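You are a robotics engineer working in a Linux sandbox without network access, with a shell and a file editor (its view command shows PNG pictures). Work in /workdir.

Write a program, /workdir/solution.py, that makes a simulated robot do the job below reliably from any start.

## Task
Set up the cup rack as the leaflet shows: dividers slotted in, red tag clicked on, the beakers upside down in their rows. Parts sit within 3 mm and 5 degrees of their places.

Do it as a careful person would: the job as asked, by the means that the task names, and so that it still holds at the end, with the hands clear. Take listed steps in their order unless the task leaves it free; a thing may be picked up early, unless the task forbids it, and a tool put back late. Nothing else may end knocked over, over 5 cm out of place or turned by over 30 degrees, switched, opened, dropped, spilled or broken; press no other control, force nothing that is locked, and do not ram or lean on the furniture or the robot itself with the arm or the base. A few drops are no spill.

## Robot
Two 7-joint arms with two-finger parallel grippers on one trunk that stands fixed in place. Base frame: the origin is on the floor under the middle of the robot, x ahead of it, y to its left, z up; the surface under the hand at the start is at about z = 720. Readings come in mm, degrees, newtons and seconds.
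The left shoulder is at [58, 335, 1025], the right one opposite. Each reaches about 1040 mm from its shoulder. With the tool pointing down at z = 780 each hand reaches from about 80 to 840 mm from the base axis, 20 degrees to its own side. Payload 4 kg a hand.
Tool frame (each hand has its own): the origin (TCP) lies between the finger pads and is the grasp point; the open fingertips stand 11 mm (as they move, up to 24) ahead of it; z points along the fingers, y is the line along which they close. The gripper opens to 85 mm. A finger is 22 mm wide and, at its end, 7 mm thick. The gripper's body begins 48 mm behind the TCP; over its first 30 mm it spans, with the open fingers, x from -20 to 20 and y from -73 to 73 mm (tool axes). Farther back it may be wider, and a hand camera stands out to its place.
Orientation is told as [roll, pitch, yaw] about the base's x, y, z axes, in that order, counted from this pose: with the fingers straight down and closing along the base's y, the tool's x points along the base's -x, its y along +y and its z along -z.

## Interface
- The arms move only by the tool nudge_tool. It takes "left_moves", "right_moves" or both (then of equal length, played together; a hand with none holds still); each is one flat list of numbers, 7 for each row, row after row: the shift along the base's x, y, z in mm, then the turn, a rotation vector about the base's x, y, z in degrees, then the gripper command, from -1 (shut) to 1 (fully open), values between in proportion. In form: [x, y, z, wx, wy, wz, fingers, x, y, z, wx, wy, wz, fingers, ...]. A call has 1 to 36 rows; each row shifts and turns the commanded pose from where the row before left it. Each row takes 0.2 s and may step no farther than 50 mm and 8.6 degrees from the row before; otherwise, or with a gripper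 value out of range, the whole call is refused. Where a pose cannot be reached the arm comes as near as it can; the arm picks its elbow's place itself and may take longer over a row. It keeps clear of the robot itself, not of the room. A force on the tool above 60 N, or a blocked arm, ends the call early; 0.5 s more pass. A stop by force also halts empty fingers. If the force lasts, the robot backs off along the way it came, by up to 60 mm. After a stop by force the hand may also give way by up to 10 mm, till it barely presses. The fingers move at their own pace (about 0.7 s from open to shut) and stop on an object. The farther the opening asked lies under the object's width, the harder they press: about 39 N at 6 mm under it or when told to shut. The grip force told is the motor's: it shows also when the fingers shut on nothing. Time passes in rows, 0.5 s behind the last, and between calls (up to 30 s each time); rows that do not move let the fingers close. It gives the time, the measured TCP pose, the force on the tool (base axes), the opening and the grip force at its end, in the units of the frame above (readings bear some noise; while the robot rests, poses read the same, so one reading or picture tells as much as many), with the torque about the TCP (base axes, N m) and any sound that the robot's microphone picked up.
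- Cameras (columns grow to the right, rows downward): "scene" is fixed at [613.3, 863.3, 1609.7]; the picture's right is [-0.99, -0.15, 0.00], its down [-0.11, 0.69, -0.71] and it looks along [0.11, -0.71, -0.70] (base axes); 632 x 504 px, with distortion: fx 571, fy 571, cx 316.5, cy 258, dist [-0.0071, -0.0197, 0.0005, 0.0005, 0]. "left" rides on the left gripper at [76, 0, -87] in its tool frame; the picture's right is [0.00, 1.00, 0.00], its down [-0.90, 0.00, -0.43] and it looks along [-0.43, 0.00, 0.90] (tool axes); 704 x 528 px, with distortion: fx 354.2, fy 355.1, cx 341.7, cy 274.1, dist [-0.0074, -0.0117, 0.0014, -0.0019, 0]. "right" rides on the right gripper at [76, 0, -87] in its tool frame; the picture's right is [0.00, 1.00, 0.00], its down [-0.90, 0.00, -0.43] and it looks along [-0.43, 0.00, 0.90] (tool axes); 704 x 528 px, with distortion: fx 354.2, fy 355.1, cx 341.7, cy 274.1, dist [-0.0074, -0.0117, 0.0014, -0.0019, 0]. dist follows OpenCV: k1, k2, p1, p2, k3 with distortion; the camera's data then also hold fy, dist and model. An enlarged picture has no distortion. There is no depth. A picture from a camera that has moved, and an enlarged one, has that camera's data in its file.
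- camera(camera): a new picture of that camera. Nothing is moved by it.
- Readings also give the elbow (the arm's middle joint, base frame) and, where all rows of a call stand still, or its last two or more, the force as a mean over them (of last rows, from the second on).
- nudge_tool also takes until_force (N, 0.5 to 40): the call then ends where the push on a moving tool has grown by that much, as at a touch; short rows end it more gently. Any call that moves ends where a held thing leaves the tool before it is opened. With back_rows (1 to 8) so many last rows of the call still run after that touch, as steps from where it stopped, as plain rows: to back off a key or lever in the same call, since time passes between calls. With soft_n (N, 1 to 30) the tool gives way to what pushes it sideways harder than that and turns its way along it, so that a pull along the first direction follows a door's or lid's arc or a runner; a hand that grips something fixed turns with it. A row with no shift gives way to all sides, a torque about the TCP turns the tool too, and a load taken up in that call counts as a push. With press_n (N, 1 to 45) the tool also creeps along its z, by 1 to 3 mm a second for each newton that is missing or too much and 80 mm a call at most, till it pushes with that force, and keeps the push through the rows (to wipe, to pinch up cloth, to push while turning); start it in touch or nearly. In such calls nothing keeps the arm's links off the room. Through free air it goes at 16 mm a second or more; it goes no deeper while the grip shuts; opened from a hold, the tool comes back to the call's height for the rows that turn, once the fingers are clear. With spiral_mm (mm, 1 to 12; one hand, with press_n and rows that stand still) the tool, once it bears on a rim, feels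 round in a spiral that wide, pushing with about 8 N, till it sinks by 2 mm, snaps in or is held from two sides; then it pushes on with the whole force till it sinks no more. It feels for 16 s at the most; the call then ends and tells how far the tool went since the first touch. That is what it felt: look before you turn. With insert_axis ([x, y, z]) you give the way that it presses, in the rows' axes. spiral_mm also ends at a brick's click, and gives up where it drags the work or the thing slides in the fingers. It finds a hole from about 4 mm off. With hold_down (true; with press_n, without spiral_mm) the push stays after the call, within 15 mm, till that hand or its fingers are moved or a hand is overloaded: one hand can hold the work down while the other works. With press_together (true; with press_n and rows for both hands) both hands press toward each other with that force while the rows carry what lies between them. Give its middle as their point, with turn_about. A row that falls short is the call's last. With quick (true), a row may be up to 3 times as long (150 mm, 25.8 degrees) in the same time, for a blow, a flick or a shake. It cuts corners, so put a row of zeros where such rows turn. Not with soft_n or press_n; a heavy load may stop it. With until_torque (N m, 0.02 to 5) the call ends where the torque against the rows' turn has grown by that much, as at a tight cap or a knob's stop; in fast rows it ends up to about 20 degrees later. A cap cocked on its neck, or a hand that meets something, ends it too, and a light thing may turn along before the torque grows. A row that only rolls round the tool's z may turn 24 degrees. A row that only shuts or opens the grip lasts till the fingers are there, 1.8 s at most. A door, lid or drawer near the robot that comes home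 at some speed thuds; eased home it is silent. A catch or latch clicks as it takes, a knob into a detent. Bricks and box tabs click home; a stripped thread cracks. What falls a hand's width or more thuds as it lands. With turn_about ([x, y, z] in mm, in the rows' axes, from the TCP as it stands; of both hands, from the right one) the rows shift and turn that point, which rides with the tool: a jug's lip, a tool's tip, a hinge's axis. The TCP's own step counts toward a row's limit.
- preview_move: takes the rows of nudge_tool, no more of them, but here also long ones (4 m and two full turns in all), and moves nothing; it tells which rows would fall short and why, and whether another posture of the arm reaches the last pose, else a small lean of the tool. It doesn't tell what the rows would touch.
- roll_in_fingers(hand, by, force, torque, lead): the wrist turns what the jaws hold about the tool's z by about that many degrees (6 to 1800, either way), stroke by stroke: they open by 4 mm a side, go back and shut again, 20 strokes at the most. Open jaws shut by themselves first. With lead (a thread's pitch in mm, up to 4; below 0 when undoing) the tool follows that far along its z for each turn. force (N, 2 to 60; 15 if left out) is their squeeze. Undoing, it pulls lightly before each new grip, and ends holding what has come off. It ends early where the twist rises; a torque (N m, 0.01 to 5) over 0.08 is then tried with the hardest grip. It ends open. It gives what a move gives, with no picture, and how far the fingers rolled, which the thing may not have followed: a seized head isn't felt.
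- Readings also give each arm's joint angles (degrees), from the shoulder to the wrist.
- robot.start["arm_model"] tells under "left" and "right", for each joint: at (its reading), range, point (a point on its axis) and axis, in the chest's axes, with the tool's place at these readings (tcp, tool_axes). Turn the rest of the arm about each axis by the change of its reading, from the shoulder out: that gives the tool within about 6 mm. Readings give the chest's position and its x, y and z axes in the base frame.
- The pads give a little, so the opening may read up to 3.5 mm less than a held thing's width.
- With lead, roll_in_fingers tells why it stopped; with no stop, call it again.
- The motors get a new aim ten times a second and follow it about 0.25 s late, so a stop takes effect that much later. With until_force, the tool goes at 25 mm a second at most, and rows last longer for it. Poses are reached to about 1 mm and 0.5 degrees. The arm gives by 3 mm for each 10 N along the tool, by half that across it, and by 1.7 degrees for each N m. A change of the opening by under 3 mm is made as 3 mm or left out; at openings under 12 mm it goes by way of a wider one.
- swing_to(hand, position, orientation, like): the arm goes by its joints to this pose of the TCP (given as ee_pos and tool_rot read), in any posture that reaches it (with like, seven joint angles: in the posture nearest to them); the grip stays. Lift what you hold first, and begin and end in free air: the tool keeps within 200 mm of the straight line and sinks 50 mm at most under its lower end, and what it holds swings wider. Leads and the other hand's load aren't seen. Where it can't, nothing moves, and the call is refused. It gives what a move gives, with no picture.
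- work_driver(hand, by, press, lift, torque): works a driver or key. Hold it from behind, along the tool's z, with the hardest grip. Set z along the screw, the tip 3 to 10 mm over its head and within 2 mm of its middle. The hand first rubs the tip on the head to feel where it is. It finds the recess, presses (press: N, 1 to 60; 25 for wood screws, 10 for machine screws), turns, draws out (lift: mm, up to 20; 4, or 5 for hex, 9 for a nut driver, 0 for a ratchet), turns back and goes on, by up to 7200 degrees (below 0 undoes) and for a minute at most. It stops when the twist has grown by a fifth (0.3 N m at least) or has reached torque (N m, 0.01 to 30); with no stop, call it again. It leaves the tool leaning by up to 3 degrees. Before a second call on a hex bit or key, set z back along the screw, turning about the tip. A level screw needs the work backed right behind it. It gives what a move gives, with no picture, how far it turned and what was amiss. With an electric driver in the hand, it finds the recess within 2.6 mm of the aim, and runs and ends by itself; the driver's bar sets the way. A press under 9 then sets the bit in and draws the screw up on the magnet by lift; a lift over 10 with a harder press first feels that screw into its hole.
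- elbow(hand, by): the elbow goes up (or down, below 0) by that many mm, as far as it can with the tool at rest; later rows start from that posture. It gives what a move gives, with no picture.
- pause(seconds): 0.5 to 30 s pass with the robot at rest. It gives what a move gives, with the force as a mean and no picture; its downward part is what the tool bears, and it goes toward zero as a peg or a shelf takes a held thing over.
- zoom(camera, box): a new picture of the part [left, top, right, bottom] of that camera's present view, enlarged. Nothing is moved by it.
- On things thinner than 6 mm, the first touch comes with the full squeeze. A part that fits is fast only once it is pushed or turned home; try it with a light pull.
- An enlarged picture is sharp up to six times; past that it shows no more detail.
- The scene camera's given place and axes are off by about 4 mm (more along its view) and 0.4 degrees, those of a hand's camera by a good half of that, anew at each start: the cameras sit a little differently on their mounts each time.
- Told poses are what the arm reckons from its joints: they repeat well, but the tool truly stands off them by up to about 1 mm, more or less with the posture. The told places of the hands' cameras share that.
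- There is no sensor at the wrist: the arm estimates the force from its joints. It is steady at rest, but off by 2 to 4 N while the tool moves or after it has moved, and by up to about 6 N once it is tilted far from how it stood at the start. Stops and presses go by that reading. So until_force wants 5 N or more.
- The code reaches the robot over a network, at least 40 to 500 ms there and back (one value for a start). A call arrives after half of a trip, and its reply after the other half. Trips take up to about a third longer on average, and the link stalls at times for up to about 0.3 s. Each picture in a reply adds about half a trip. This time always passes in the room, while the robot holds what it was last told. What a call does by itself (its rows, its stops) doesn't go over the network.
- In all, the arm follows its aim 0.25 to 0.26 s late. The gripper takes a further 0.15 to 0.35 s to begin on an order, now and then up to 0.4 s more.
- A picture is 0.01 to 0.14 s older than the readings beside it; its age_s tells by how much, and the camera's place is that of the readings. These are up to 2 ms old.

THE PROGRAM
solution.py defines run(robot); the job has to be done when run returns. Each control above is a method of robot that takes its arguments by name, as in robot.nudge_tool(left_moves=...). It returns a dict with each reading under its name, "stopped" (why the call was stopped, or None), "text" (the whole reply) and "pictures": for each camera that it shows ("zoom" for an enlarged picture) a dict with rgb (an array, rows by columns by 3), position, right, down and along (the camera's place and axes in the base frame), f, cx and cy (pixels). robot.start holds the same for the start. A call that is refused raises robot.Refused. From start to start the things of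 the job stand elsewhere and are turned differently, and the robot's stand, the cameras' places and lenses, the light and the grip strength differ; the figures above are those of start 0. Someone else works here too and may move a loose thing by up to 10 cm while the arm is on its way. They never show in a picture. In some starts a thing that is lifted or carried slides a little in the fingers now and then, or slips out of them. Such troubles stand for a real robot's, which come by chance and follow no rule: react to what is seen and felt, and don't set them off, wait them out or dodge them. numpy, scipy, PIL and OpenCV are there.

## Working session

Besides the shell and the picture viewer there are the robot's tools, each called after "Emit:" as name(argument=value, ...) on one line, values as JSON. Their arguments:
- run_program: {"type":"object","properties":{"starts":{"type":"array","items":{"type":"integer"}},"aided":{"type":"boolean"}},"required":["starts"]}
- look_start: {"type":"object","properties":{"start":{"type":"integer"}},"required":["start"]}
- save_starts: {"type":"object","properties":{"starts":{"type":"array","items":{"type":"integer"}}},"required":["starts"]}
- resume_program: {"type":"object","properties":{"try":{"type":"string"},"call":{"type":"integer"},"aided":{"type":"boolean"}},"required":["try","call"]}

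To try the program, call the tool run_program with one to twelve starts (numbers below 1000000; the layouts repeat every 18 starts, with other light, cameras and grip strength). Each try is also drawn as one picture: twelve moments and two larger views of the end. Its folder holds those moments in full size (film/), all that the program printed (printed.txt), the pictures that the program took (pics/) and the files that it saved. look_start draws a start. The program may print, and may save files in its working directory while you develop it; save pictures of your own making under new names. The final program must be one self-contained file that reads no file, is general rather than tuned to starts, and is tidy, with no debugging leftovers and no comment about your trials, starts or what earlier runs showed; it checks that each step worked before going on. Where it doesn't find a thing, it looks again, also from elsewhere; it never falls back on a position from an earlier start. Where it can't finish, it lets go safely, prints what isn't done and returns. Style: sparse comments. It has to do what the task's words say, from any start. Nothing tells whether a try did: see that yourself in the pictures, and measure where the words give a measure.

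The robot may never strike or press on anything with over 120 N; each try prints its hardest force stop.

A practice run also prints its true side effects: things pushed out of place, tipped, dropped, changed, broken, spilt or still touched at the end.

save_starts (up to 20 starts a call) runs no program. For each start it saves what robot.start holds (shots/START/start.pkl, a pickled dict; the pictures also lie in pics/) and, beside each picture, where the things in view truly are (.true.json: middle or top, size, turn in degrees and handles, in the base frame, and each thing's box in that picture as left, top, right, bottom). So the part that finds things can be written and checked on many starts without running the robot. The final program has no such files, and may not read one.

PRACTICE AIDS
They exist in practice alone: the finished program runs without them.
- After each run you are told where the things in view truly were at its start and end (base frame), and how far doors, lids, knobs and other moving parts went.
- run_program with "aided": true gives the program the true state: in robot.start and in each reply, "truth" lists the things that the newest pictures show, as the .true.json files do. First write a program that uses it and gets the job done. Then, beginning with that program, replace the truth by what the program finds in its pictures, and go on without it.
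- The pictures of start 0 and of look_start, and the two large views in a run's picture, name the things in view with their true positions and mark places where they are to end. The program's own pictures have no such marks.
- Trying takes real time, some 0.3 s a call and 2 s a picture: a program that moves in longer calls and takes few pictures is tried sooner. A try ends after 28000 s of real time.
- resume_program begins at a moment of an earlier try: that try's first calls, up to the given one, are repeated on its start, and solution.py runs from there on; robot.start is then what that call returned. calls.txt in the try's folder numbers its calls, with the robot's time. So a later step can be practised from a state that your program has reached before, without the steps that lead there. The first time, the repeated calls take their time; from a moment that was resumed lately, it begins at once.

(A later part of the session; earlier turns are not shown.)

```bash
cd /workdir && cat dev/src/i_job.py
```

```text
# ---------------------------------------------------------------- handling parts

# Expected errors along and about a part's own axes: as it is held, and as it sits in the rack.
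HELD = {**dict.fromkeys(DIVIDERS, (6, 0.7, 6, 0.2, 5, 0.3)), **dict.fromkeys(ROWS, (4, 4, 2, 0, 0, 0)), "tag": (1, 3, 3, 8, 0.5, 0.5)}
SEATED = {**dict.fromkeys(DIVIDERS, (0.2, 0.5, 4, 0.5, 2, 0.2)), **dict.fromkeys(ROWS, (4, 4, 0.5, 0, 0, 0)), "tag": (2, 2, 3, 2, 2, 2)}
DOWN = [0.0, 0.0, -1.0]


@dataclass(eq=False)
class Load:
    """A part in the fingers; unless it was a stray, with its former pose and the tool's poses from there."""
    arm: Arm
    part: Part
    hold: Hold
    origin: np.ndarray = None
    path: list = None

    @property
    def held(self):
        return self.arm.width > self.arm.opening + 1.5

    @property
    def pose(self):
        return self.arm.pose @ inverse(self.hold.pose)


class Hands(Survey):
    """Takes, carries and lets go of parts."""

    def __init__(self, robot):
        super().__init__(robot)
        self.load, self.rng = None, np.random.default_rng(0)

    def grip(self, arm, part, hold):
        """Goes the last bit to the part and closes on it."""
        grasp = part.pose @ hold.pose @ frame(1.2 * part.stray * Z)
        self.reach(arm, [grasp], SLOW, until_force=8)
        self.move(arm, [grasp], opening=hold.squeeze)
        if not -min(6, 0.6 * hold.width) < arm.width - hold.width < min(2.5 + 3 * part.stray, 0.75 * hold.width):
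            raise Trouble("the fingers did not close on it")
        self.load = Load(arm, part, replace(hold, pose=inverse(part.pose) @ arm.pose, width=arm.width))
        arm.hanging = overhang(part, hold)

    def take(self, ways):
        """Picks a part up and brings it over its goal; gives that goal, or None if no way is open."""
        way = ways and self.approach(ways, ways[0].about[2].opening)
        if not way:
            return None
        world, arm, (part, goal, hold) = self.world, way.arm, way.about
        if part.stray:
            self.rest(self.other(arm), way.beads)
        freedom = (4, 4, 2, 0, 0, 0) if part.kind in ROWS and not part.stray else STANDING
        view, screens = self.view(arm), world.solids(part)[1:]
        pose, share = fit_part([view], part, freedom, (6, 4, 2), screens, level=True)
        log("take", part.kind, arm.side, f"cost {way.cost:.1f}", show(part.pose), "->", show(pose), f"share {share:.2f}", "hold", show(hold.pose), hold.width)  #DBG
        self.mark(part.kind, part.place)
        if share > 0.55:
            part.pose = pose
        elif not (part.stray and coloured(view, part, screens)):
            world.loose.remove(part)
            self.stands = [spot for spot in self.stands if not close_to(spot, [part.place], 10)]
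            raise Trouble("it is not where it was taken to be")
        grasp = part.pose @ hold.pose
        world.tried.append(grasp)
        self.reach(arm, [backed(grasp, 30)], opening=hold.opening)
        self.grip(arm, part, hold)
        rise = 0 if almost_there(part, goal) else headroom(world, part, hold, way.poses[2:5])
        path = [raised(pose, rise) for pose in way.poses[2:5]]
        path[0] = frame((grasp - way.poses[1])[:3, 3] * [1, 1, 0]) @ path[0]
        world.loose.remove(part)
        if not part.stray:
            self.load.origin, self.load.path = part.pose, path
            if part.kind in DIVIDERS and not self.in_rack(part.place):
                world.clips += clip_solids(part.pose)
        log("  gripped at", self.clock)  #DBG
        self.reach(arm, [raised(grasp, min(50 if part.stray else 15, path[0][2, 3] - grasp[2, 3]))], SLOW, until_force=25)
        world.tried.pop()
        self.reach(arm, path[:1], LADEN)
        self.reach(arm, path[1:], LADEN)
        return goal

    def take_anyhow(self, part, goals):
        """Takes a part with whatever hold there is."""
        choices = list(any_holds(part, self.world.solids(part), self.world.parts(part)))
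        return self.take(transfers(self.world, self.arms, part, goals, choices))

    def drag(self, part):
        """Draws a part into the open."""
        way = self.approach(drags(self.world, self.arms, part), 0)
        if way is None:
            raise Trouble("no arm can get at it")
        arm, (_, touch, end) = way.arm, way.poses
        log("drag", show(touch), (end - touch)[:3, 3])  #DBG
        self.reach(arm, [raised(touch, 15)])
        self.move(arm, [raised(touch, -5)], SLOW, until_force=5)
        self.move(arm, [frame((end - touch)[:3, 3]) @ arm.aim], SLOW, press_n=7, insert_axis=DOWN)
        self.reach(arm, [raised(arm.aim, 40)], LADEN)
        self.mark(part.kind, part.place + (end - touch)[:3, 3])

    def hand_over(self, goals):
        """Passes the load to the other hand, unless it turns out to be upside down."""
        load, part = self.load, self.load.part
        giver, taker = load.arm, self.other(load.arm)
        self.rest(taker)
        pose, hold, lookout = meeting(self.world, giver, taker, part, load.hold, goals, self.rng)
        log("hand over", show(pose), show(hold.pose))  #DBG
        for arm, tool in ((giver, pose @ load.hold.pose), (taker, lookout)):
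            way = plan(self.world, [Way(arm, [tool])], self.arms, firm=True, swings=False)
            if way is None:
                raise Trouble("the hands can't meet")
            self.enter(way, FULL_OPENING if arm is taker else None)
        try:
            views = [self.view(giver), self.view(taker)]
            part.pose, share = fit_from_afar(lambda at: fit_part(views, replace(part, pose=at), part.freedom(5), (8, 5, 3), slack=2),
                                             load.pose, part.freedom(12), 0.8)
            log("  in the air", show(inverse(load.pose) @ part.pose), share)  #DBG
            if share < 0.35:
                raise Trouble("it is not in the fingers as it should be")
            load.hold.pose = inverse(part.pose) @ giver.pose
            if part.kind in DIVIDERS and upside_down(views, part, []):
                load.hold.pose = FLIP @ load.hold.pose
                return
            part.pose, _ = fit_part(views[1:], part, (2, 2, 2, 0, 0, 0), (4, 3))
            self.reach(taker, [part.pose @ hold.pose @ frame(-55 * Z)], LADEN, hold.opening + 12, until_force=8)
            self.grip(taker, part, hold)
        finally:
            idle = self.other(self.load.arm)
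            idle.hanging = 0.0
            self.move(idle, [idle.aim], opening=min(max(idle.width + 20, 30), FULL_OPENING))
            self.reach(idle, [idle.aim @ frame(-60 * Z)], (10, 2))
            self.move(idle, [idle.aim @ frame(-50 * Z)])
            self.rest(idle)

    def carry(self, goals, regrip):
        """Brings the load over one of the goals, from hand to hand as far as need be; gives that goal."""
        self.load.part.stray, self.load.path = True, None
        self.load.arm.hanging = overhang(self.load.part, self.load.hold)
        for attempt in range(6):
            try:
                if regrip or attempt:
                    self.hand_over(goals)
            except Trouble as trouble:
                log("  hand over failed:", trouble)  #DBG
                if not self.load.held:
                    raise trouble
            arm, part, hold = self.load.arm, self.load.part, self.load.hold
            cost_at = hold_costs(self.world, part)
            ways = [Way(arm, [raised(aloft(arm, part, goal, hold), 25), goal @ hold.pose], cost_at(arm, goal, hold), goal) for goal in goals]
            way = self.approach([way for way in ways if way.cost < np.inf])
            if way:
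                return way.about
        raise Trouble("no arm can bring it there")

    def lower(self, target, by, force):
        """Lowers the held part towards a height over its target; gives the height at which it ends."""
        arm = self.load.arm
        self.move(arm, [raised(arm.aim, target[2, 3] + by - arm.aim[2, 3])], SLOW, until_force=force)
        if not self.load.held:
            raise Trouble("it left the fingers")
        return arm.pose[2, 3] - target[2, 3]

    def feel_in(self, target):
        """Feels for the slot under the part; gives the height at which it ends, infinite if it slid off to the side."""
        arm = self.load.arm
        self.move(arm, [arm.aim], press_n=12, spiral_mm=3, insert_axis=DOWN)
        miss = arm.pose[:3, 3] - target[:3, 3]
        return miss[2] if np.linalg.norm(miss[:2]) < 5 else np.inf

    def release(self):
        arm, opening = self.load.arm, self.load.hold.opening
        push = arm.pose[2, 3] - arm.aim[2, 3]
        if push > 3:
            self.move(arm, [raised(arm.aim, push - 1.5)], SLOW)
        self.move(arm, [arm.aim], opening=opening)
        self.load, arm.hanging = None, 0.0
        self.reach(arm, [backed(arm.aim, 30)], (10, 2))
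        self.reach(arm, [clear_of(arm, raised(arm.aim, 10), 0)])

    def set_down(self, goal):
        """Lets the held part go on the table or a tray."""
        arm, kind = self.load.arm, self.load.part.kind
        target = goal @ self.load.hold.pose
        self.reach(arm, [raised(target, arm.aim[2, 3] - target[2, 3]), raised(target, 25)], LADEN, until_force=10)
        if self.lower(target, -2, 7) > 8 and kind in DIVIDERS:
            self.feel_in(target)
        self.mark(kind, goal[:3, 3])
        self.release()

    def put_back(self):
        """Returns the load the way it came; a stray, or what can't be returned, is laid aside."""
        load, arm = self.load, self.load.arm
        path, load.path = load.path, None
        if load.held and path:
            passed = np.argmin([np.dot(apart(arm.aim, pose), (1, 3)) for pose in path])
            self.reach(arm, [raised(arm.aim, max(0, path[passed][2, 3] - arm.aim[2, 3])), *path[passed::-1]], LADEN)
            return self.set_down(load.origin)
        if load.held:
            self.lay_aside()
        self.mark(load.part.kind, load.pose[:3, 3] * [1, 1, 0] + (TABLE + 15) * Z)
        self.release()

    def lay_aside(self):
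        """Lowers the load onto a tray, or a divider into the rack, where there is most room."""
        load, arm, world = self.load, self.load.arm, self.world
        arm.hanging = overhang(replace(load.part, stray=True), load.hold)
        spots = [store + [x, y, 0] for store in self.stores.values() for x, y in grid((-50, 0, 50), (-60, 0, 60))]
        spots += [world.rack[:3, 3] + 50 * Z] * (load.part.kind in DIVIDERS)
        ways = [Way(arm, [lifted(tool_pose(spot, heading(spot - arm.shoulder), 10), arm.hanging)], 300 / max(clearance(spot, world.parts()), 10))
                for spot in spots]
        try:
            self.approach(ways)
        finally:
            if load.held:
                self.move(arm, [raised(arm.aim, TABLE - load.part.outskirts(load.pose)[:, 2].min())], SLOW, until_force=6)

    def clear_hands(self):
        """Puts back what is still held, and lifts the open hands."""
        if self.load:
            self.put_back()
        for arm in self.arms:
            arm.hanging = 0.0
            if lifted(arm.aim)[2, 3] > arm.aim[2, 3] + 1:
                self.move(arm, [arm.aim], opening=min(max(arm.opening, arm.width + 10), FULL_OPENING))
                self.reach(arm, [backed(arm.aim, 20), clear_of(arm, backed(arm.aim, 25), 0)], LADEN)


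# ---------------------------------------------------------------- the job

class Job(Hands):
    def refit_rack(self, view, screens=(), landmarks=()):
        """The rack as this view shows it; its mesh and rim may mislead a single fit, so the dividers have a say."""
        screens, rack = self.world.parts() + list(screens), self.world.rack
        landmarks = [edges.only(view.shows(apply(rack, edges.points + 3 * Z), screens)) for edges in landmarks]
        level = frame((*rack[:2, 3], TABLE), heading(rack[:3, 0]) * Z)
        fits, dividers = [], [seat for seat in self.world.seats if seat.filled and seat.kind in DIVIDERS]
        for shifts, lifts in ((range(-6, 7, 3), [0]), (range(-16, 17, 4), [0]), (range(-8, 9, 4), (-7, 7))):
            poses, shares = zip(*(fit_rack(view, level @ frame(shift), screens, landmarks) for shift in grid(shifts, shifts, lifts)))
            merits = np.array([share - 0.005 * apart(pose, level)[0] for pose, share in zip(poses, shares)])
            for seat in dividers:
                edges = outline(view, seat.kind, level @ seat.pose)
                edges = edges.only(view.shows(apply(level @ seat.pose, edges.points), screens, 0))
                if len(edges.points) > 20:
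                    merits += 0.2 * contrast(view, edges, [pose @ seat.pose for pose in poses])
            fits.append(max(zip(merits, shares, poses), key=lambda f: f[0]))
            _, share, pose = max(fits, key=lambda f: f[0])
            if share > 0.65:
                break
        log("  rack", show(pose), f"share {share:.2f}")  #DBG
        return pose if share > 0.5 else None

    def side_view(self, arm, points, across):
        """Brings the other hand's camera to where it sees the points, roughly along `across`."""
        other, target = self.other(arm), points.mean(0)
        screens = arm.solids() + self.world.solids()

        def drawback(eye):
            sight = unit(target - eye)
            return 10 * hidden(eye, points, screens, 2).mean() + 6 * (1 - abs(sight @ across)) + np.linalg.norm(target - eye) / 200

        ways = []
        for azimuth, slant, distance in itertools.product(range(0, 360, 15), (30, 45, 58, 70), (260, 350, 450, 600)):
            eye = target - distance * tool_pose(target, azimuth, slant)[:3, 2]
            poses = [aimed(eye, target, azimuth + turn) for turn in (-22, 0, 22)]
            poses = [p for p in poses if in_reach(other, [p]) and lifted(p)[2, 3] == p[2, 3]]
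            ways += [Way(other, [p], cost) for cost in ([drawback(eye)] if poses else []) for p in poses]
        way = plan(self.world, ways, self.arms, firm=True, spare=np.vstack([arm.now, arm.now - 60 * Z]), swings=False)
        pixel = other.lens.project(local(other.pose, target))
        aiming = (abs(pixel / other.lens.size - [0.5, 0.35]) < 0.3).all()
        log("  side view", way and (way.poses[0][:3, 3], round(way.cost, 1)), "now", aiming, round(drawback(apply(other.pose, CAMERA)), 1))  #DBG
        if way and not (aiming and drawback(apply(other.pose, CAMERA)) < way.cost):
            self.enter(way, FULL_OPENING)

    def rack_views(self, arm, part, both):
        """Views of a part near the rack, which is measured anew: the hand's own, and with `both` the other's."""
        world, views = self.world, [self.view(arm)]
        rack = self.refit_rack(views[0], [part.solid()], world.landmarks())
        if rack is None:
            raise Trouble("the rack is no longer where it was")
        world.rack = rack
        if both:
            points = part.outskirts()
            view = self.view(self.other(arm), np.vstack([points + 25 * Z, points - 50 * Z]))
            seen = self.refit_rack(view, [part.solid()], world.landmarks()) if view.shows(points).mean() > 0.25 else None
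            if seen is not None:
                view.shift(rack @ inverse(seen))
                views.append(view)
        return views

    def sight_held(self, wary):
        """Measures how the part sits in the fingers, if `wary` a beaker's lean too; tells whether it is upright."""
        load, arm, part = self.load, self.load.arm, self.load.part
        part.pose, freedom, both = load.pose, np.array(HELD[part.kind]), wary or part.kind not in ROWS
        if both:
            self.side_view(arm, part.outskirts(), arm.pose[:3, 1])
        views = self.rack_views(arm, part, both)
        if wary and part.kind in ROWS and load.held:
            pose, share = fit_lean(views, part, arm.pose[:3, 1])
            if share > 0.5 and pose[2, 2] < np.cos(np.radians(3.5)):
                load.hold.pose = inverse(pose) @ arm.pose
                return False
            views = views[:1]
        pose, share = fit_from_afar(lambda at: fit_part(views, replace(part, pose=at), freedom, (8, 5, 3, 1.5)), part.pose, 2 * freedom, 0.65)
        if part.kind not in ROWS and len(views) == 1:
            # One view tells little about the distance.
            sight = unit(part.place - views[0].eye)
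            pose = frame((part.place - pose[:3, 3]) @ sight * sight) @ pose
        log("  held", show(inverse(part.pose) @ pose), f"share {share:.2f} views {len(views)}")  #DBG
        if share < 0.45 or not load.held:
            raise Trouble("it is not in the fingers as it should be")
        part.pose, load.hold.pose = pose, inverse(pose) @ arm.pose
        if part.kind in DIVIDERS and upside_down(views, part, arm.solids()):
            load.hold.pose = FLIP @ load.hold.pose
            return False
        return True

    def press_home(self):
        """Pushes the tag harder and harder, giving way to the side, till it is heard to snap."""
        arm = self.load.arm
        start, idle = arm.aim, arm.force
        for _ in range(10):
            push = arm.force - idle
            reply = self.move(arm, [frame((*0.15 * push[:2], -3)) @ arm.aim], (1.5, 2))
            snapped = any(word in heard(reply) for word in ("snap", "click"))
            if snapped or reply["stopped"] or arm.force[2] - idle[2] > 50:
                break
        self.move(arm, [placed_at(start, arm.pose[:3, 3])], SLOW)
        return snapped

    def insert(self, goal):
        """Lowers the held part into its seat; tells whether it went home."""
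        arm, kind = self.load.arm, self.load.part.kind
        target = frame(-arm.drift * (kind in ROWS)) @ goal @ self.load.hold.pose
        height = arm.aim[2, 3] - target[2, 3]
        over = raised(target, min(height, 25 if kind == "tag" else 52))
        self.reach(arm, [raised(target, height), over], LADEN)
        if kind in ROWS:
            if height > 10 and self.lower(target, 6, 8) > 15:
                return False
            self.settle(arm, target)
            return self.lower(target, -3, 7) < 15
        self.settle(arm, over)
        height = self.lower(target, -2, 8)
        for _ in range(2):
            height = self.feel_in(target) if 8 < height < np.inf else height
        log("  height", height)  #DBG
        return height <= 8 and (self.press_home() if kind == "tag" else self.lower(target, -8, 18) < 7)

    def goals(self, seat):
        return [self.world.rack @ seat.pose @ turn for turn in alike(seat.kind)]

    def ways_to(self, seat, parts):
        goals = [(0.0, goal) for goal in self.goals(seat)]
        return [way for part in parts for way in transfers(self.world, self.arms, part, goals, holds(seat.kind))]

    def effort(self, seat, tag):
        way = None if tag.stray else plan(self.world, self.ways_to(seat, [tag]), self.arms)
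        return way.cost if way else np.inf

    def ready_tag(self, seat):
        """Finds the tag, and lays it otherwise if it can't well be brought onto the tongue as it lies."""
        world = self.world
        for tries_left in (3, 2, 1, 0):
            world.loose = [p for p in world.loose if p.kind != "tag"]
            tag = self.find("tag")
            if tag is None:
                raise Absence("it was not found")
            effort = self.effort(seat, tag)
            log("effort", effort)  #DBG
            if effort < 10 or not tries_left:
                return
            world.loose.remove(tag)
            spots = [np.array([x, y, TABLE + 6]) for x, y, _ in apply(world.rack, grid((-90, -20, 25), [-150], [0]))]
            spots = [tag.place] * (not tag.stray) + [p for p in spots if clearance(p + 10 * Z, world.solids()[1:]) > 12]
            poses = [frame(spot, (heading(world.rack[:3, 0]) + turn) * Z) @ frame(turn=90 * X) for spot in spots for turn in range(0, 360, 30)]
            efforts = [self.effort(seat, Part("tag", pose)) for pose in poses]
            world.loose.append(tag)
            log("efforts", np.reshape(efforts, (-1, 12)))  #DBG
            goals = [(efforts[k], poses[k] @ turn) for k in np.argsort(efforts)[:10] if efforts[k] < effort - 2 for turn in alike("tag")]
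            if not goals:
                return
            goal = self.take_anyhow(tag, goals)
            self.drag(tag) if goal is None else self.set_down(goal)

    def free(self, part):
        """Makes room round a part that can't be gripped."""
        standing = [p for p in self.loose(ROWS) if not p.stray and close_to(p.place, [part.place], 100)]
        if part.kind in ROWS and standing:
            nearest = min(standing, key=lambda p: np.linalg.norm(p.place - part.place))
            self.fill(next(s for s in self.world.seats if s.kind == nearest.kind and not s.filled), [nearest])
        else:
            self.drag(part)

    def candidates(self, seat):
        """The parts that may go into the seat; only the nearest if some are in the way."""
        if seat.kind == "tag":
            self.ready_tag(seat)
        parts = sorted(self.loose([seat.kind]), key=lambda p: np.linalg.norm(local(self.world.rack @ seat.pose, p.place)))
        if not parts:
            raise Absence("it was not found")
        return [p for p in parts if p.stray or self.in_rack(p.place)][:1] or parts

    def fetch(self, seat, parts):
        """Brings one of the parts over the seat; gives the pose that it is to have there."""
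        goal = self.take(self.ways_to(seat, parts))
        if goal is not None:
            return goal
        if seat.kind == "tag":
            raise Trouble("no arm can bring it there")
        parts[0].stray = True
        if self.take_anyhow(parts[0], [(0.0, parts[0].pose)]) is None:
            self.free(parts[0])
            raise Trouble("it had to be freed first")
        return self.carry(self.goals(seat), regrip=True)

    def fill(self, seat, parts):
        world = self.world
        inside = inverse(world.rack) @ self.fetch(seat, parts)
        wary = self.load.part.stray
        for _ in range(4 if seat.kind in ROWS else 3):
            arm, part, over = self.load.arm, self.load.part, self.load.arm.aim
            part.stray, arm.hanging = False, 2 * part.half[2]
            if not self.sight_held(wary):
                inside = inverse(world.rack) @ self.carry(self.goals(seat), regrip=False)
            elif self.insert(world.rack @ inside):
                break
            else:
                self.reach(arm, [raised(arm.aim, over[2, 3] - arm.aim[2, 3])], (10, 2))
                wary = True
        else:
            raise Trouble("it does not go in")
        self.release()
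        self.mark(seat.kind, apply(world.rack, inside[:3, 3]))
        views = self.rack_views(arm, Part(seat.kind, world.rack @ inside), seat.kind not in ROWS)
        if not self.confirm(seat, views):
            raise Trouble("it is not to be seen in its place")
        if seat.kind in ROWS:
            # A hand misses in much the same way each time.
            arm.drift += 0.3 * np.clip(world.rack[:3, :3] @ (seat.seen - seat.pose[:3, 3]), -2, 2) * [1, 1, 0]

    def confirm(self, seat, views):
        """Tells whether the views show the seat's part there; a beaker that stands too far off is loose again."""
        part = Part(seat.kind, self.world.rack @ seat.pose)
        seat.filled = False
        pose, share = fit_part(views, part, SEATED[seat.kind], (6, 4, 2), [] if seat.kind in ROWS else self.world.solids())
        log("seated", seat.name, show(inverse(part.pose) @ pose), f"share {share:.2f}")  #DBG
        there = share > 0.5 and (part.outskirts(pose) - part.outskirts())[:, 2].max() < 6
        seat.seen = local(self.world.rack, pose[:3, 3]) if there and seat.kind in ROWS else None
        if seat.seen is not None and not close_to(pose[:3, 3], [part.place], seat.play):
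            self.world.loose.append(Part(seat.kind, pose))
            seat.play = min(seat.play + 0.15, 2.6)
        else:
            seat.filled = there
        return there

    def survey_rack(self):
        """A view of the rack from above, in which it is measured anew."""
        view = self.look_down(self.world.rack[:3, 3] + 50 * Z)
        rack = view and self.refit_rack(view)
        if rack is None:
            return self.locate_rack(self.world.rack[:3, 3])
        self.world.rack = rack
        self.note_patches(view)
        return view

    def recover(self, seat):
        """Frees the hands and takes stock of the rack and of the parts that are due."""
        self.clear_hands()
        self.world.loose = [p for p in self.world.loose if not self.in_rack(p.place) and p.kind != "tag"]
        view = self.survey_rack()
        if seat.kind == "tag":
            return
        kinds = ROWS if seat.kind in ROWS else DIVIDERS
        self.note(self.look_down(self.stores[kinds]), kinds)
        self.note(view, kinds)
        for kind in sorted(kinds, key=lambda k: k != seat.kind):
            while self.missing([kind]) > 0 and self.find(kind):
                pass

    def complete(self, seat):
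        """Fills the seat, taking stock anew after whatever goes wrong."""
        troubled, patience = False, 14
        troubled = not seat.filled and globals().pop("RECOVER", False)  #DBG
        while patience > 0 and not seat.filled:
            try:
                if troubled:
                    self.recover(seat)
                self.fill(seat, self.candidates(seat))
                troubled, patience = False, patience - 1
            except Exception as trouble:
                print(f"{seat.name}: {trouble}")
                if not isinstance(trouble, Trouble): import traceback; log(traceback.format_exc()); print("Traceback")  #DBG
                log(f"TROUBLE {seat.name}: {trouble}")  #DBG
                checkpoint(self, "trouble")  #DBG
                troubled, patience = True, patience - getattr(trouble, "weight", 1)
        if not seat.filled:
            raise Trouble(f"the {seat.name} could not be put in")

    def assemble(self):
        """Fills the seats in their order, and in the end sets right the beakers that were nudged."""
        for seat in self.world.seats:
            if not seat.filled: checkpoint(self)  #DBG
            self.complete(seat)
            if globals().get("UNTIL") == seat.name: return  #DBG
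        checkpoint(self)  #DBG
        for _ in range(3):
            view = self.survey_rack()
            beakers = [s for s in self.world.seats if s.filled and s.kind in ROWS]
            for seat in beakers:
                if view.shows(apply(self.world.rack @ seat.pose, ring_edges(seat.kind).points)).mean() > 0.5:
                    self.confirm(seat, [view])
            if all(seat.filled for seat in beakers):
                return
            for seat in beakers:
                self.complete(seat)

    def withdraw(self):
        self.clear_hands()
        for arm in self.arms:
            self.rest(arm)


def run(robot):
    job = Job(robot)  #FINAL
    job = begin(robot)  #DBG
    try:
        if job.world.rack is None:  #DBG
            job.take_stock()  #DBG
        job.take_stock()  #FINAL
        job.assemble()
        audit(job)  #DBG
    except Exception as trouble:
        print(f"stopped: {trouble}")
        import traceback; log(traceback.format_exc()); print("Traceback")  #DBG
    try:
        job.withdraw()
    except Trouble as trouble:
        print(f"the hands may not be clear: {trouble}")
    undone = [seat.name for seat in job.world.seats if not seat.filled]
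    print("not done: " + ", ".join(undone) if undone else "the rack is set up")
```

Emit:
run_program(starts=[300,400,401,402,403,404], aided=true)

```text
start 300: the program ran to its end; ended at 849 s after 443 calls; force stops 0; side effects: none; picture: runs/041_start300/film.png
truly, at the start (base frame, mm): 
truly, at the end (base frame, mm): cup rack middle [717.0, -16.0, 747.0], turned -90.0 degrees; long divider middle [691.0, -15.0, 749.0], turned 90.0 degrees; long divider middle [760.0, -16.0, 749.0], turned 90.0 degrees; short divider middle [727.0, 53.0, 749.0], turned -180.0 degrees; short divider middle [725.0, -15.0, 749.0], turned 180.0 degrees; short divider middle [725.0, -84.0, 749.0], turned 180.0 degrees; espresso beaker middle [656.0, -50.0, 765.0], turned 28.0 degrees; espresso beaker middle [658.0, 17.0, 765.0], turned 29.0 degrees; espresso beaker middle [657.0, 88.0, 765.0], turned 29.0 degrees; espresso beaker middle [655.0, -119.0, 765.0], turned 28.0 degrees; espresso beaker middle [726.0, 86.0, 765.0], turned 29.0 degrees; espresso beaker middle [726.0, -119.0, 765.0], turned 43.0 degrees; espresso beaker middle [725.0, -51.0, 765.0], turned 29.0 degrees; espresso beaker middle [727.0, 18.0, 765.0], turned 29.0 degrees; espresso beaker middle [794.0, -120.0, 765.0], turned 29.0 degrees; espresso beaker middle [795.0, -52.0, 765.0], turned 28.0 degrees
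the rack is set up

start 400: the program ran to its end; ended at 1057 s after 460 calls; force stops 0; side effects: none; picture: runs/041_start400/film.png
truly, at the start (base frame, mm): 
truly, at the end (base frame, mm): cup rack middle [712.0, 39.0, 747.0], turned -92.0 degrees; long divider middle [756.0, 37.0, 749.0], turned 89.0 degrees; long divider middle [687.0, 39.0, 749.0], turned 89.0 degrees; short divider middle [722.0, 107.0, 749.0], turned 179.0 degrees; short divider middle [722.0, 38.0, 749.0], turned 178.0 degrees; short divider middle [720.0, -31.0, 749.0], turned 178.0 degrees; espresso beaker middle [652.0, 6.0, 765.0], turned 31.0 degrees; espresso beaker middle [652.0, 75.0, 765.0], turned 30.0 degrees; espresso beaker middle [654.0, 144.0, 765.0], turned 15.0 degrees; espresso beaker middle [650.0, -64.0, 765.0], turned 30.0 degrees; espresso beaker middle [723.0, 142.0, 765.0], turned 14.0 degrees; espresso beaker middle [722.0, 73.0, 765.0], turned 30.0 degrees; espresso beaker middle [720.0, 3.0, 765.0], turned 30.0 degrees; espresso beaker middle [718.0, -64.0, 765.0], turned 44.0 degrees; espresso beaker middle [792.0, 139.0, 765.0], turned 30.0 degrees; espresso beaker middle [790.0, 3.0, 765.0], turned 15.0 degrees
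red tag: the left hand did not arrive (stopped in row 9 (left hand): the held thing left the tool; the commanded pose is now the measured one)
the rack is set up

start 401: the program ran to its end; ended at 728 s after 402 calls; force stops 0; side effects: none; picture: runs/041_start401/film.png
truly, at the start (base frame, mm): 
truly, at the end (base frame, mm): cup rack middle [718.0, -16.0, 747.0], turned -90.0 degrees; long divider middle [692.0, -15.0, 749.0], turned 90.0 degrees; long divider middle [761.0, -15.0, 749.0], turned 90.0 degrees; short divider middle [726.0, 54.0, 749.0], turned 180.0 degrees; short divider middle [726.0, -15.0, 749.0], turned 180.0 degrees; short divider middle [727.0, -85.0, 749.0], turned 180.0 degrees; espresso beaker middle [657.0, -49.0, 765.0], turned 28.0 degrees; espresso beaker middle [658.0, 20.0, 765.0], turned 28.0 degrees; espresso beaker middle [658.0, 87.0, 765.0], turned 28.0 degrees; espresso beaker middle [657.0, -119.0, 765.0], turned 28.0 degrees; espresso beaker middle [726.0, 88.0, 765.0], turned 42.0 degrees; espresso beaker middle [727.0, -120.0, 765.0], turned 43.0 degrees; espresso beaker middle [726.0, 19.0, 765.0], turned 28.0 degrees; espresso beaker middle [727.0, -50.0, 765.0], turned 14.0 degrees; espresso beaker middle [795.0, 20.0, 765.0], turned 28.0 degrees; espresso beaker middle [795.0, -49.0, 765.0], turned 14.0 degrees
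the rack is set up

start 402: the program ran to its end; ended at 749 s after 424 calls; force stops 0; side effects: none; picture: runs/041_start402/film.png
truly, at the start (base frame, mm): 
truly, at the end (base frame, mm): cup rack middle [707.0, -7.0, 747.0], turned -87.0 degrees; long divider middle [750.0, -4.0, 749.0], turned 93.0 degrees; long divider middle [682.0, -8.0, 749.0], turned 93.0 degrees; short divider middle [713.0, 62.0, 749.0], turned -177.0 degrees; short divider middle [716.0, -7.0, 749.0], turned -177.0 degrees; short divider middle [720.0, -76.0, 749.0], turned -177.0 degrees; espresso beaker middle [649.0, -44.0, 765.0], turned 30.0 degrees; espresso beaker middle [646.0, 25.0, 765.0], turned 32.0 degrees; espresso beaker middle [641.0, 94.0, 765.0], turned 32.0 degrees; espresso beaker middle [653.0, -113.0, 765.0], turned 32.0 degrees; espresso beaker middle [713.0, 28.0, 765.0], turned 33.0 degrees; espresso beaker middle [709.0, 97.0, 765.0], turned 58.0 degrees; espresso beaker middle [723.0, -110.0, 765.0], turned 63.0 degrees; espresso beaker middle [719.0, -41.0, 765.0], turned 32.0 degrees; espresso beaker middle [787.0, -36.0, 765.0], turned 32.0 degrees; espresso beaker middle [784.0, 33.0, 765.0], turned 32.0 degrees
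white beaker 3: the right hand did not arrive (stopped in row 3 (right hand): the held thing left the tool; the commanded pose is now the measured one)
the rack is set up

start 403: the program ran to its end; ended at 3918 s after 1452 calls; force stops 0; side effects: none; picture: runs/041_start403/film.png
truly, at the start (base frame, mm): 
truly, at the end (base frame, mm): cup rack middle [579.0, -439.0, 747.0], turned -136.0 degrees; long divider middle [561.0, -420.0, 749.0], turned 45.0 degrees; long divider middle [610.0, -470.0, 749.0], turned 44.0 degrees; short divider middle [635.0, -396.0, 749.0], turned 135.0 degrees; short divider middle [585.0, -446.0, 749.0], turned 134.0 degrees; short divider middle [536.0, -493.0, 749.0], turned 135.0 degrees; espresso beaker middle [403.0, -816.0, 755.0], turned -105.0 degrees; espresso beaker middle [513.0, -419.0, 765.0], turned 1.0 degrees; espresso beaker middle [610.0, -324.0, 765.0], turned 17.0 degrees; espresso beaker middle [563.0, -372.0, 765.0], turned 31.0 degrees; espresso beaker middle [560.0, -468.0, 765.0], turned -13.0 degrees; espresso beaker middle [611.0, -421.0, 765.0], turned -13.0 degrees; espresso beaker middle [512.0, -518.0, 765.0], turned 17.0 degrees; espresso beaker middle [659.0, -372.0, 765.0], turned 8.0 degrees; espresso beaker middle [610.0, -518.0, 765.0], turned 19.0 degrees; espresso beaker middle [659.0, -470.0, 765.0], turned -13.0 degrees
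white beaker 4: the right hand did not arrive (stopped in row 7 (right hand): the held thing left the tool; the commanded pose is now the measured one)
solution.py:1982: UserWarning: Gimbal lock detected. Setting third angle to zero since it is not possible to uniquely determine all angles.
  self.hand_over(goals)
white beaker 4: no arm can bring it there
white beaker 4: no arm can bring it there
white beaker 4: no arm can bring it there
white beaker 4: it is not where it was taken to be
white beaker 4: no arm can bring it there
white beaker 4: no arm can bring it there
white beaker 4: no arm can bring it there
white beaker 4: the right hand did not arrive (stopped in row 11 (right hand): the held thing left the tool; the commanded pose is now the measured one)
white beaker 4: no arm can bring it there
white beaker 4: the right hand did not arrive (stopped in row 7 (right hand): the held thing left the tool; the commanded pose is now the measured one)
white beaker 4: no arm can bring it there
white beaker 4: no arm can bring it there
white beaker 4: the right hand did not arrive (stopped in row 3 (right hand): the held thing left the tool; the commanded pose is now the measured one)
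stopped: the white beaker 4 could not be put in
Traceback
not done: white beaker 4

start 404: the program ran to its end; ended at 838 s after 431 calls; force stops 0; side effects: none; picture: runs/041_start404/film.png
truly, at the start (base frame, mm): cup rack middle [717.0, -16.0, 747.0], turned -90.0 degrees; long divider middle [727.0, 356.0, 747.0], turned 180.0 degrees; long divider middle [727.0, 318.0, 747.0], turned 180.0 degrees; short divider middle [763.0, 278.0, 747.0], turned 180.0 degrees; short divider middle [763.0, 238.0, 747.0], turned 180.0 degrees; short divider middle [763.0, 198.0, 747.0], turned 180.0 degrees; espresso beaker middle [617.0, -306.0, 763.0], turned 0.0 degrees; espresso beaker middle [617.0, -232.0, 763.0], turned 0.0 degrees; espresso beaker middle [763.0, -380.0, 763.0], turned 0.0 degrees; espresso beaker middle [617.0, -380.0, 763.0], turned 0.0 degrees; espresso beaker middle [836.0, -306.0, 763.0], turned 0.0 degrees; espresso beaker middle [836.0, -232.0, 763.0], turned 0.0 degrees; espresso beaker middle [763.0, -306.0, 763.0], turned 0.0 degrees; espresso beaker middle [763.0, -232.0, 763.0], turned 0.0 degrees; espresso beaker middle [690.0, -306.0, 763.0], turned 0.0 degrees; espresso beaker middle [690.0, -232.0, 763.0], turned 0.0 degrees
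truly, at the end (base frame, mm): cup rack middle [719.0, -12.0, 747.0], turned -90.0 degrees; long divider middle [762.0, -12.0, 749.0], turned 90.0 degrees; long divider middle [693.0, -12.0, 749.0], turned 90.0 degrees; short divider middle [728.0, 57.0, 749.0], turned -180.0 degrees; short divider middle [728.0, -12.0, 749.0], turned -180.0 degrees; short divider middle [728.0, -81.0, 749.0], turned -179.0 degrees; espresso beaker middle [658.0, -47.0, 765.0], turned 31.0 degrees; espresso beaker middle [659.0, 23.0, 765.0], turned 30.0 degrees; espresso beaker middle [657.0, 91.0, 765.0], turned 30.0 degrees; espresso beaker middle [659.0, -115.0, 765.0], turned 30.0 degrees; espresso beaker middle [728.0, 92.0, 765.0], turned 30.0 degrees; espresso beaker middle [728.0, -116.0, 765.0], turned 46.0 degrees; espresso beaker middle [727.0, -47.0, 765.0], turned 30.0 degrees; espresso beaker middle [727.0, 23.0, 765.0], turned 30.0 degrees; espresso beaker middle [797.0, -45.0, 765.0], turned 30.0 degrees; espresso beaker middle [797.0, 91.0, 765.0], turned 45.0 degrees
back long divider: the left hand did not arrive (out of reach)
the rack is set up
```

```bash
cd /workdir && python3 dev/rep.py 041_ 2>&1 | tail -60; python3 dev/bias.py 041 | tail -20
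```

```text
== 041_start300   #443 848.7 m
      held [0.68, 4.04, -0.52] ypr [0.0, -0.0, -0.0] share 0.99 views 1
      held [1.6, 1.18, -12.26] ypr [0.0, -0.0, -0.0] share 1.00 views 1
    TRUE 68.5 67.6 2.2 1.4 2.2 1.8 1.3 0.3 0.5 2.5 0.6 1.7
    bl0.1/z0.8(0.79) fl0.2/z0.5(0.75) rs0.6/z0.0 ms0.2/z0.7 ls0.2/z0.9(0.77) SPIRAL rt0.1/z1.2 b2.1 b1.6 b0.7 b0.7 b0.4 g1.1 g1.0 g2.3 g2.0 g0.6 g0.8 w0.9 w1.2 w1.8 w1.1 w1.4 b1.6 b1.4 b1.5 b1.1 g1.5(0.79) g1.3 g0.2 g0.8(0.73) w0.9 w1.4 w1.1 w1.3
== 041_start400   #460 1056.6 
      held [-1.46, 0.13, 7.8] ypr [0.16, -9.32, 0.21] share 0.98 views 2
    slip after 5.6 s
      #134 359.5 move left 26 rows to [570.1   8.6 845. ] off [ 23.  208.7  -0. ] 100.76 w 19.8 F [ 2.3  1.5 -1.6]   stopped in row 9 (left hand): the held thing left the tool; the commanded pose is now t
    TRUE 1.3 67.7 1.4 69.7 1.3 0.6 0.7 1.6 1.4 1.5 0.8 0.5
    SPIRAL bl0.5/z0.3(0.72) fl0.3/z-0.1(0.72) rs0.7/z1.4(0.71) ms0.3/z-0.5(0.71) ls0.0/z0.2 rt0.1/z0.5 b0.6 b1.5 b1.3 b1.3 g0.5 g1.3 g0.4 g1.1 w0.9 w0.8 w0.6 w0.7 b0.9(0.77) b1.0 b2.1 b2.2 g0.3 g1.9(0.76) g0.9 g0.8(0.75) w0.8(0.73) w0.7(0.71) w0.7(0.73) w1.3(0.78) b0.9 b0.4 g0.5 b0.5(0.76) b0.8 b1.1 b0.5 g0.6 g0.6(0.73) g0.6 g0.8 w1.0(0.71) w0.9(0.68) w0.6(0.72) w1.2
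== 041_start401   #402 727.5 m
    TRUE 68.0 1.1 1.0 68.0 0.9 0.6 0.8 1.6 1.6 0.6 0.5 0.6
    bl0.8/z0.6 fl0.6/z0.6 SPIRAL SPIRAL rs0.2/z0.4(0.7) ms0.3/z1.2 ls0.2/z0.5(0.79) SPIRAL rt0.9/z1.7 b1.3 b1.2 b1.0 b1.6 g0.6 g0.4 g0.7 g1.3 w1.1 w0.8 w0.9 w0.4 b1.9 b1.5 b0.8 b1.4 g0.3 g0.3 g1.0 g1.5 w0.8 w1.1 w1.0 w0.4 b0.7 b0.9 b1.6 b0.8 b1.5 g0.3 g0.2 g1.0 g1.5 w0.7 w1.2 w1.1 w0.4 b0.7 b0.9 b1.0 b0.9 b1.5 g0.3 g0.2 g1.0 g1.5 w0.7 w1.2 w1.1 w0.3
== 041_start402   #424 749.0 m
      held [8.37, -0.47, 8.77] ypr [0.05, -0.12, 0.08] share 0.54 views 2
      held [-9.6, 0.01, -10.4] ypr [0.1, 10.12, 0.32] share 0.97 views 2
      held [0.36, -0.66, -5.08] ypr [-0.12, -0.51, 0.14] share 0.93 views 2
      held [0.87, -1.01, -3.61] ypr [0.0, 0.0, -0.0] share 0.98 views 1
    slip after 2.6 s
      #338 617.5 move right 3 rows to [ 612.1 -317.6  875.6] off [0.2 0.2 1.5] 0.22 w 37.2 F [1.2 0.5 0. ]   stopped in row 3 (right hand): the held thing left the tool; the commanded pose is now the meas
    TRUE 67.6 1.6 1.4 67.8 1.7 1.4 1.0 1.3 1.2 1.0 0.8 0.7
    bl0.3/z0.4(0.74) fl0.1/z-0.1(0.73) rs0.4/z-0.7 ms0.8/z0.4 ls0.9/z1.0 SPIRAL rt0.4/z1.6 b1.5 b0.8 b0.1 b1.1 g1.1 g1.3 g0.8 g1.0 w1.0 w0.6 w0.8 w0.3 b1.8 b1.5 b0.8 b1.2 g0.5 g2.1 g1.1 g1.2 w1.1 w1.3 w0.4 w0.5 b0.4 g1.1 b0.4 b1.5 b0.7 b1.3 g0.5 g1.2 g1.1 g1.2 w1.1 w1.2 w0.4 w0.5
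== 041_start403   #1452 3917.7
    slip after 4.7 s
      #428 800.8 move right 12 rows to [ 460.4 -468.3  869.1] off [-64.  -48.   -0.1] 27.54 w 34.8 F [-1.5 -1.   1. ]   stopped in row 7 (right hand): the held thing left the tool; the commanded pose is n
    TROUBLE white beaker 4: no arm can bring it there
    TROUBLE white beaker 4: no arm can bring it there
    TROUBLE white beaker 4: no arm can bring it there
    TROUBLE white beaker 4: it is not where it was taken to be
    TROUBLE white beaker 4: no arm can bring it there
    TROUBLE white beaker 4: no arm can bring it there
    TROUBLE white beaker 4: no arm can bring it there
    slip after 3.1 s
      #1108 2948.6 move right 11 rows to [ 330.7 -729.9  850.5] off [-0.1 -0.1  1.5] 0.21 w 44.4 F [ 0.3 -1.4 -0.9]  {'until_force': 25} stopped in row 11 (right hand): the held thing left the tool; the c
    TROUBLE white beaker 4: no arm can bring it there
    slip after 1.8 s
      #1228 3279.7 move right 11 rows to [ 337.5 -747.1  817.2] off [ -0.8  -0.  -23.8] 0.19 w 43.2 F [-0.3 -1.  -1.7]  {'until_force': 25} stopped in row 7 (right hand): the held thing left the tool; the
    TROUBLE white beaker 4: no arm can bring it there
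    TROUBLE white beaker 4: no arm can bring it there
    slip after 4.2 s
      #1447 3911.1 move right 3 rows to [ 330.4 -727.9  885.9] off [-0.8 -0.1  0.9] 0.30 w 43.5 F [ 0.2 -1.6 -1.6]   stopped in row 3 (right hand): the held thing left the tool; the commanded pose is now 
    bl0.3/z0.5(0.75) fl0.3/z0.4(0.74) rs0.4/z0.8 ms0.3/z1.9 ls0.5/z0.6 rt0.2/z1.3 b0.7 b0.7 b2.1 b2.0 b0.5 b0.4 g1.6 g2.2 g0.4 g0.9 g1.5 g1.1 w1.2 w1.1 w0.7
    ['stopped: the white beaker 4 could not be put in', 'Traceback', 'not done: white beaker 4']
== 041_start404   #431 838.3 m
      held [-0.57, 0.05, 8.74] ypr [0.44, -10.47, 0.33] share 0.98 views 2
      held [0.29, -0.6, 4.45] ypr [0.21, -7.31, 0.27] share 0.97 views 2
    TROUBLE back long divider: the left hand did not arrive (out of reach)
    TRUE 1.0 67.8 1.2 69.2 0.8 0.8 1.1 0.5 1.4 0.8 1.0 0.8
    SPIRAL bl0.4/z0.2(0.7) fl0.4/z-0.1(0.72) rs0.2/z-0.9 ms0.2/z-0.1 ls0.2/z1.2(0.76) rt0.3/z1.2 b1.2 b0.3 b1.3 b0.3 g1.2 g0.9 g0.8 g1.8 g0.3 w0.6 w0.9 w0.4 w0.3 b1.5 b0.2 b1.1 b0.4 g1.3 g0.6(0.77) g0.8(0.79) g0.7(0.79) w0.6 w0.9 w0.4 w0.2
041_start300 re 4 true mean [0.98 0.09] max 2.4 | close-true [-0.94 -0.19] sd [0.34 0.43] | surv-true [-0.48 -0.11] sd [0.32 0.63] | first [0.55 0.31] sd [0.93 0.73]
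041_start400 re 3 true mean [-0.41 -0.51] max 1.6 | close-true [0.11 0.53] sd [0.49 0.33] | surv-true [0.23 0.66] sd [0.32 0.3 ] | first [-0.07  0.  ] sd [0.64 0.74]
041_start401 re 2 true mean [ 0.16 -0.  ] max 1.6 | close-true [-0.14  0.04] sd [0.27 0.24] | surv-true [-0.36  0.33] sd [0.35 0.26] | first [-0.25  0.05] sd [0.86 0.46]
041_start402 re 2 true mean [-0.63  0.02] max 1.6 | close-true [ 0.67 -0.1 ] sd [0.39 0.32] | surv-true [0.44 0.31] sd [0.35 0.39] | first [0.12 0.23] sd [0.62 0.67]
041_start404 re 1 true mean [-0.16 -0.27] max 1.4 | close-true [-0.02  0.41] sd [0.24 0.23] | surv-true [0.15 0.62] sd [0.26 0.2 ] | first [-0.24 -0.03] sd [0.55 0.74]
```

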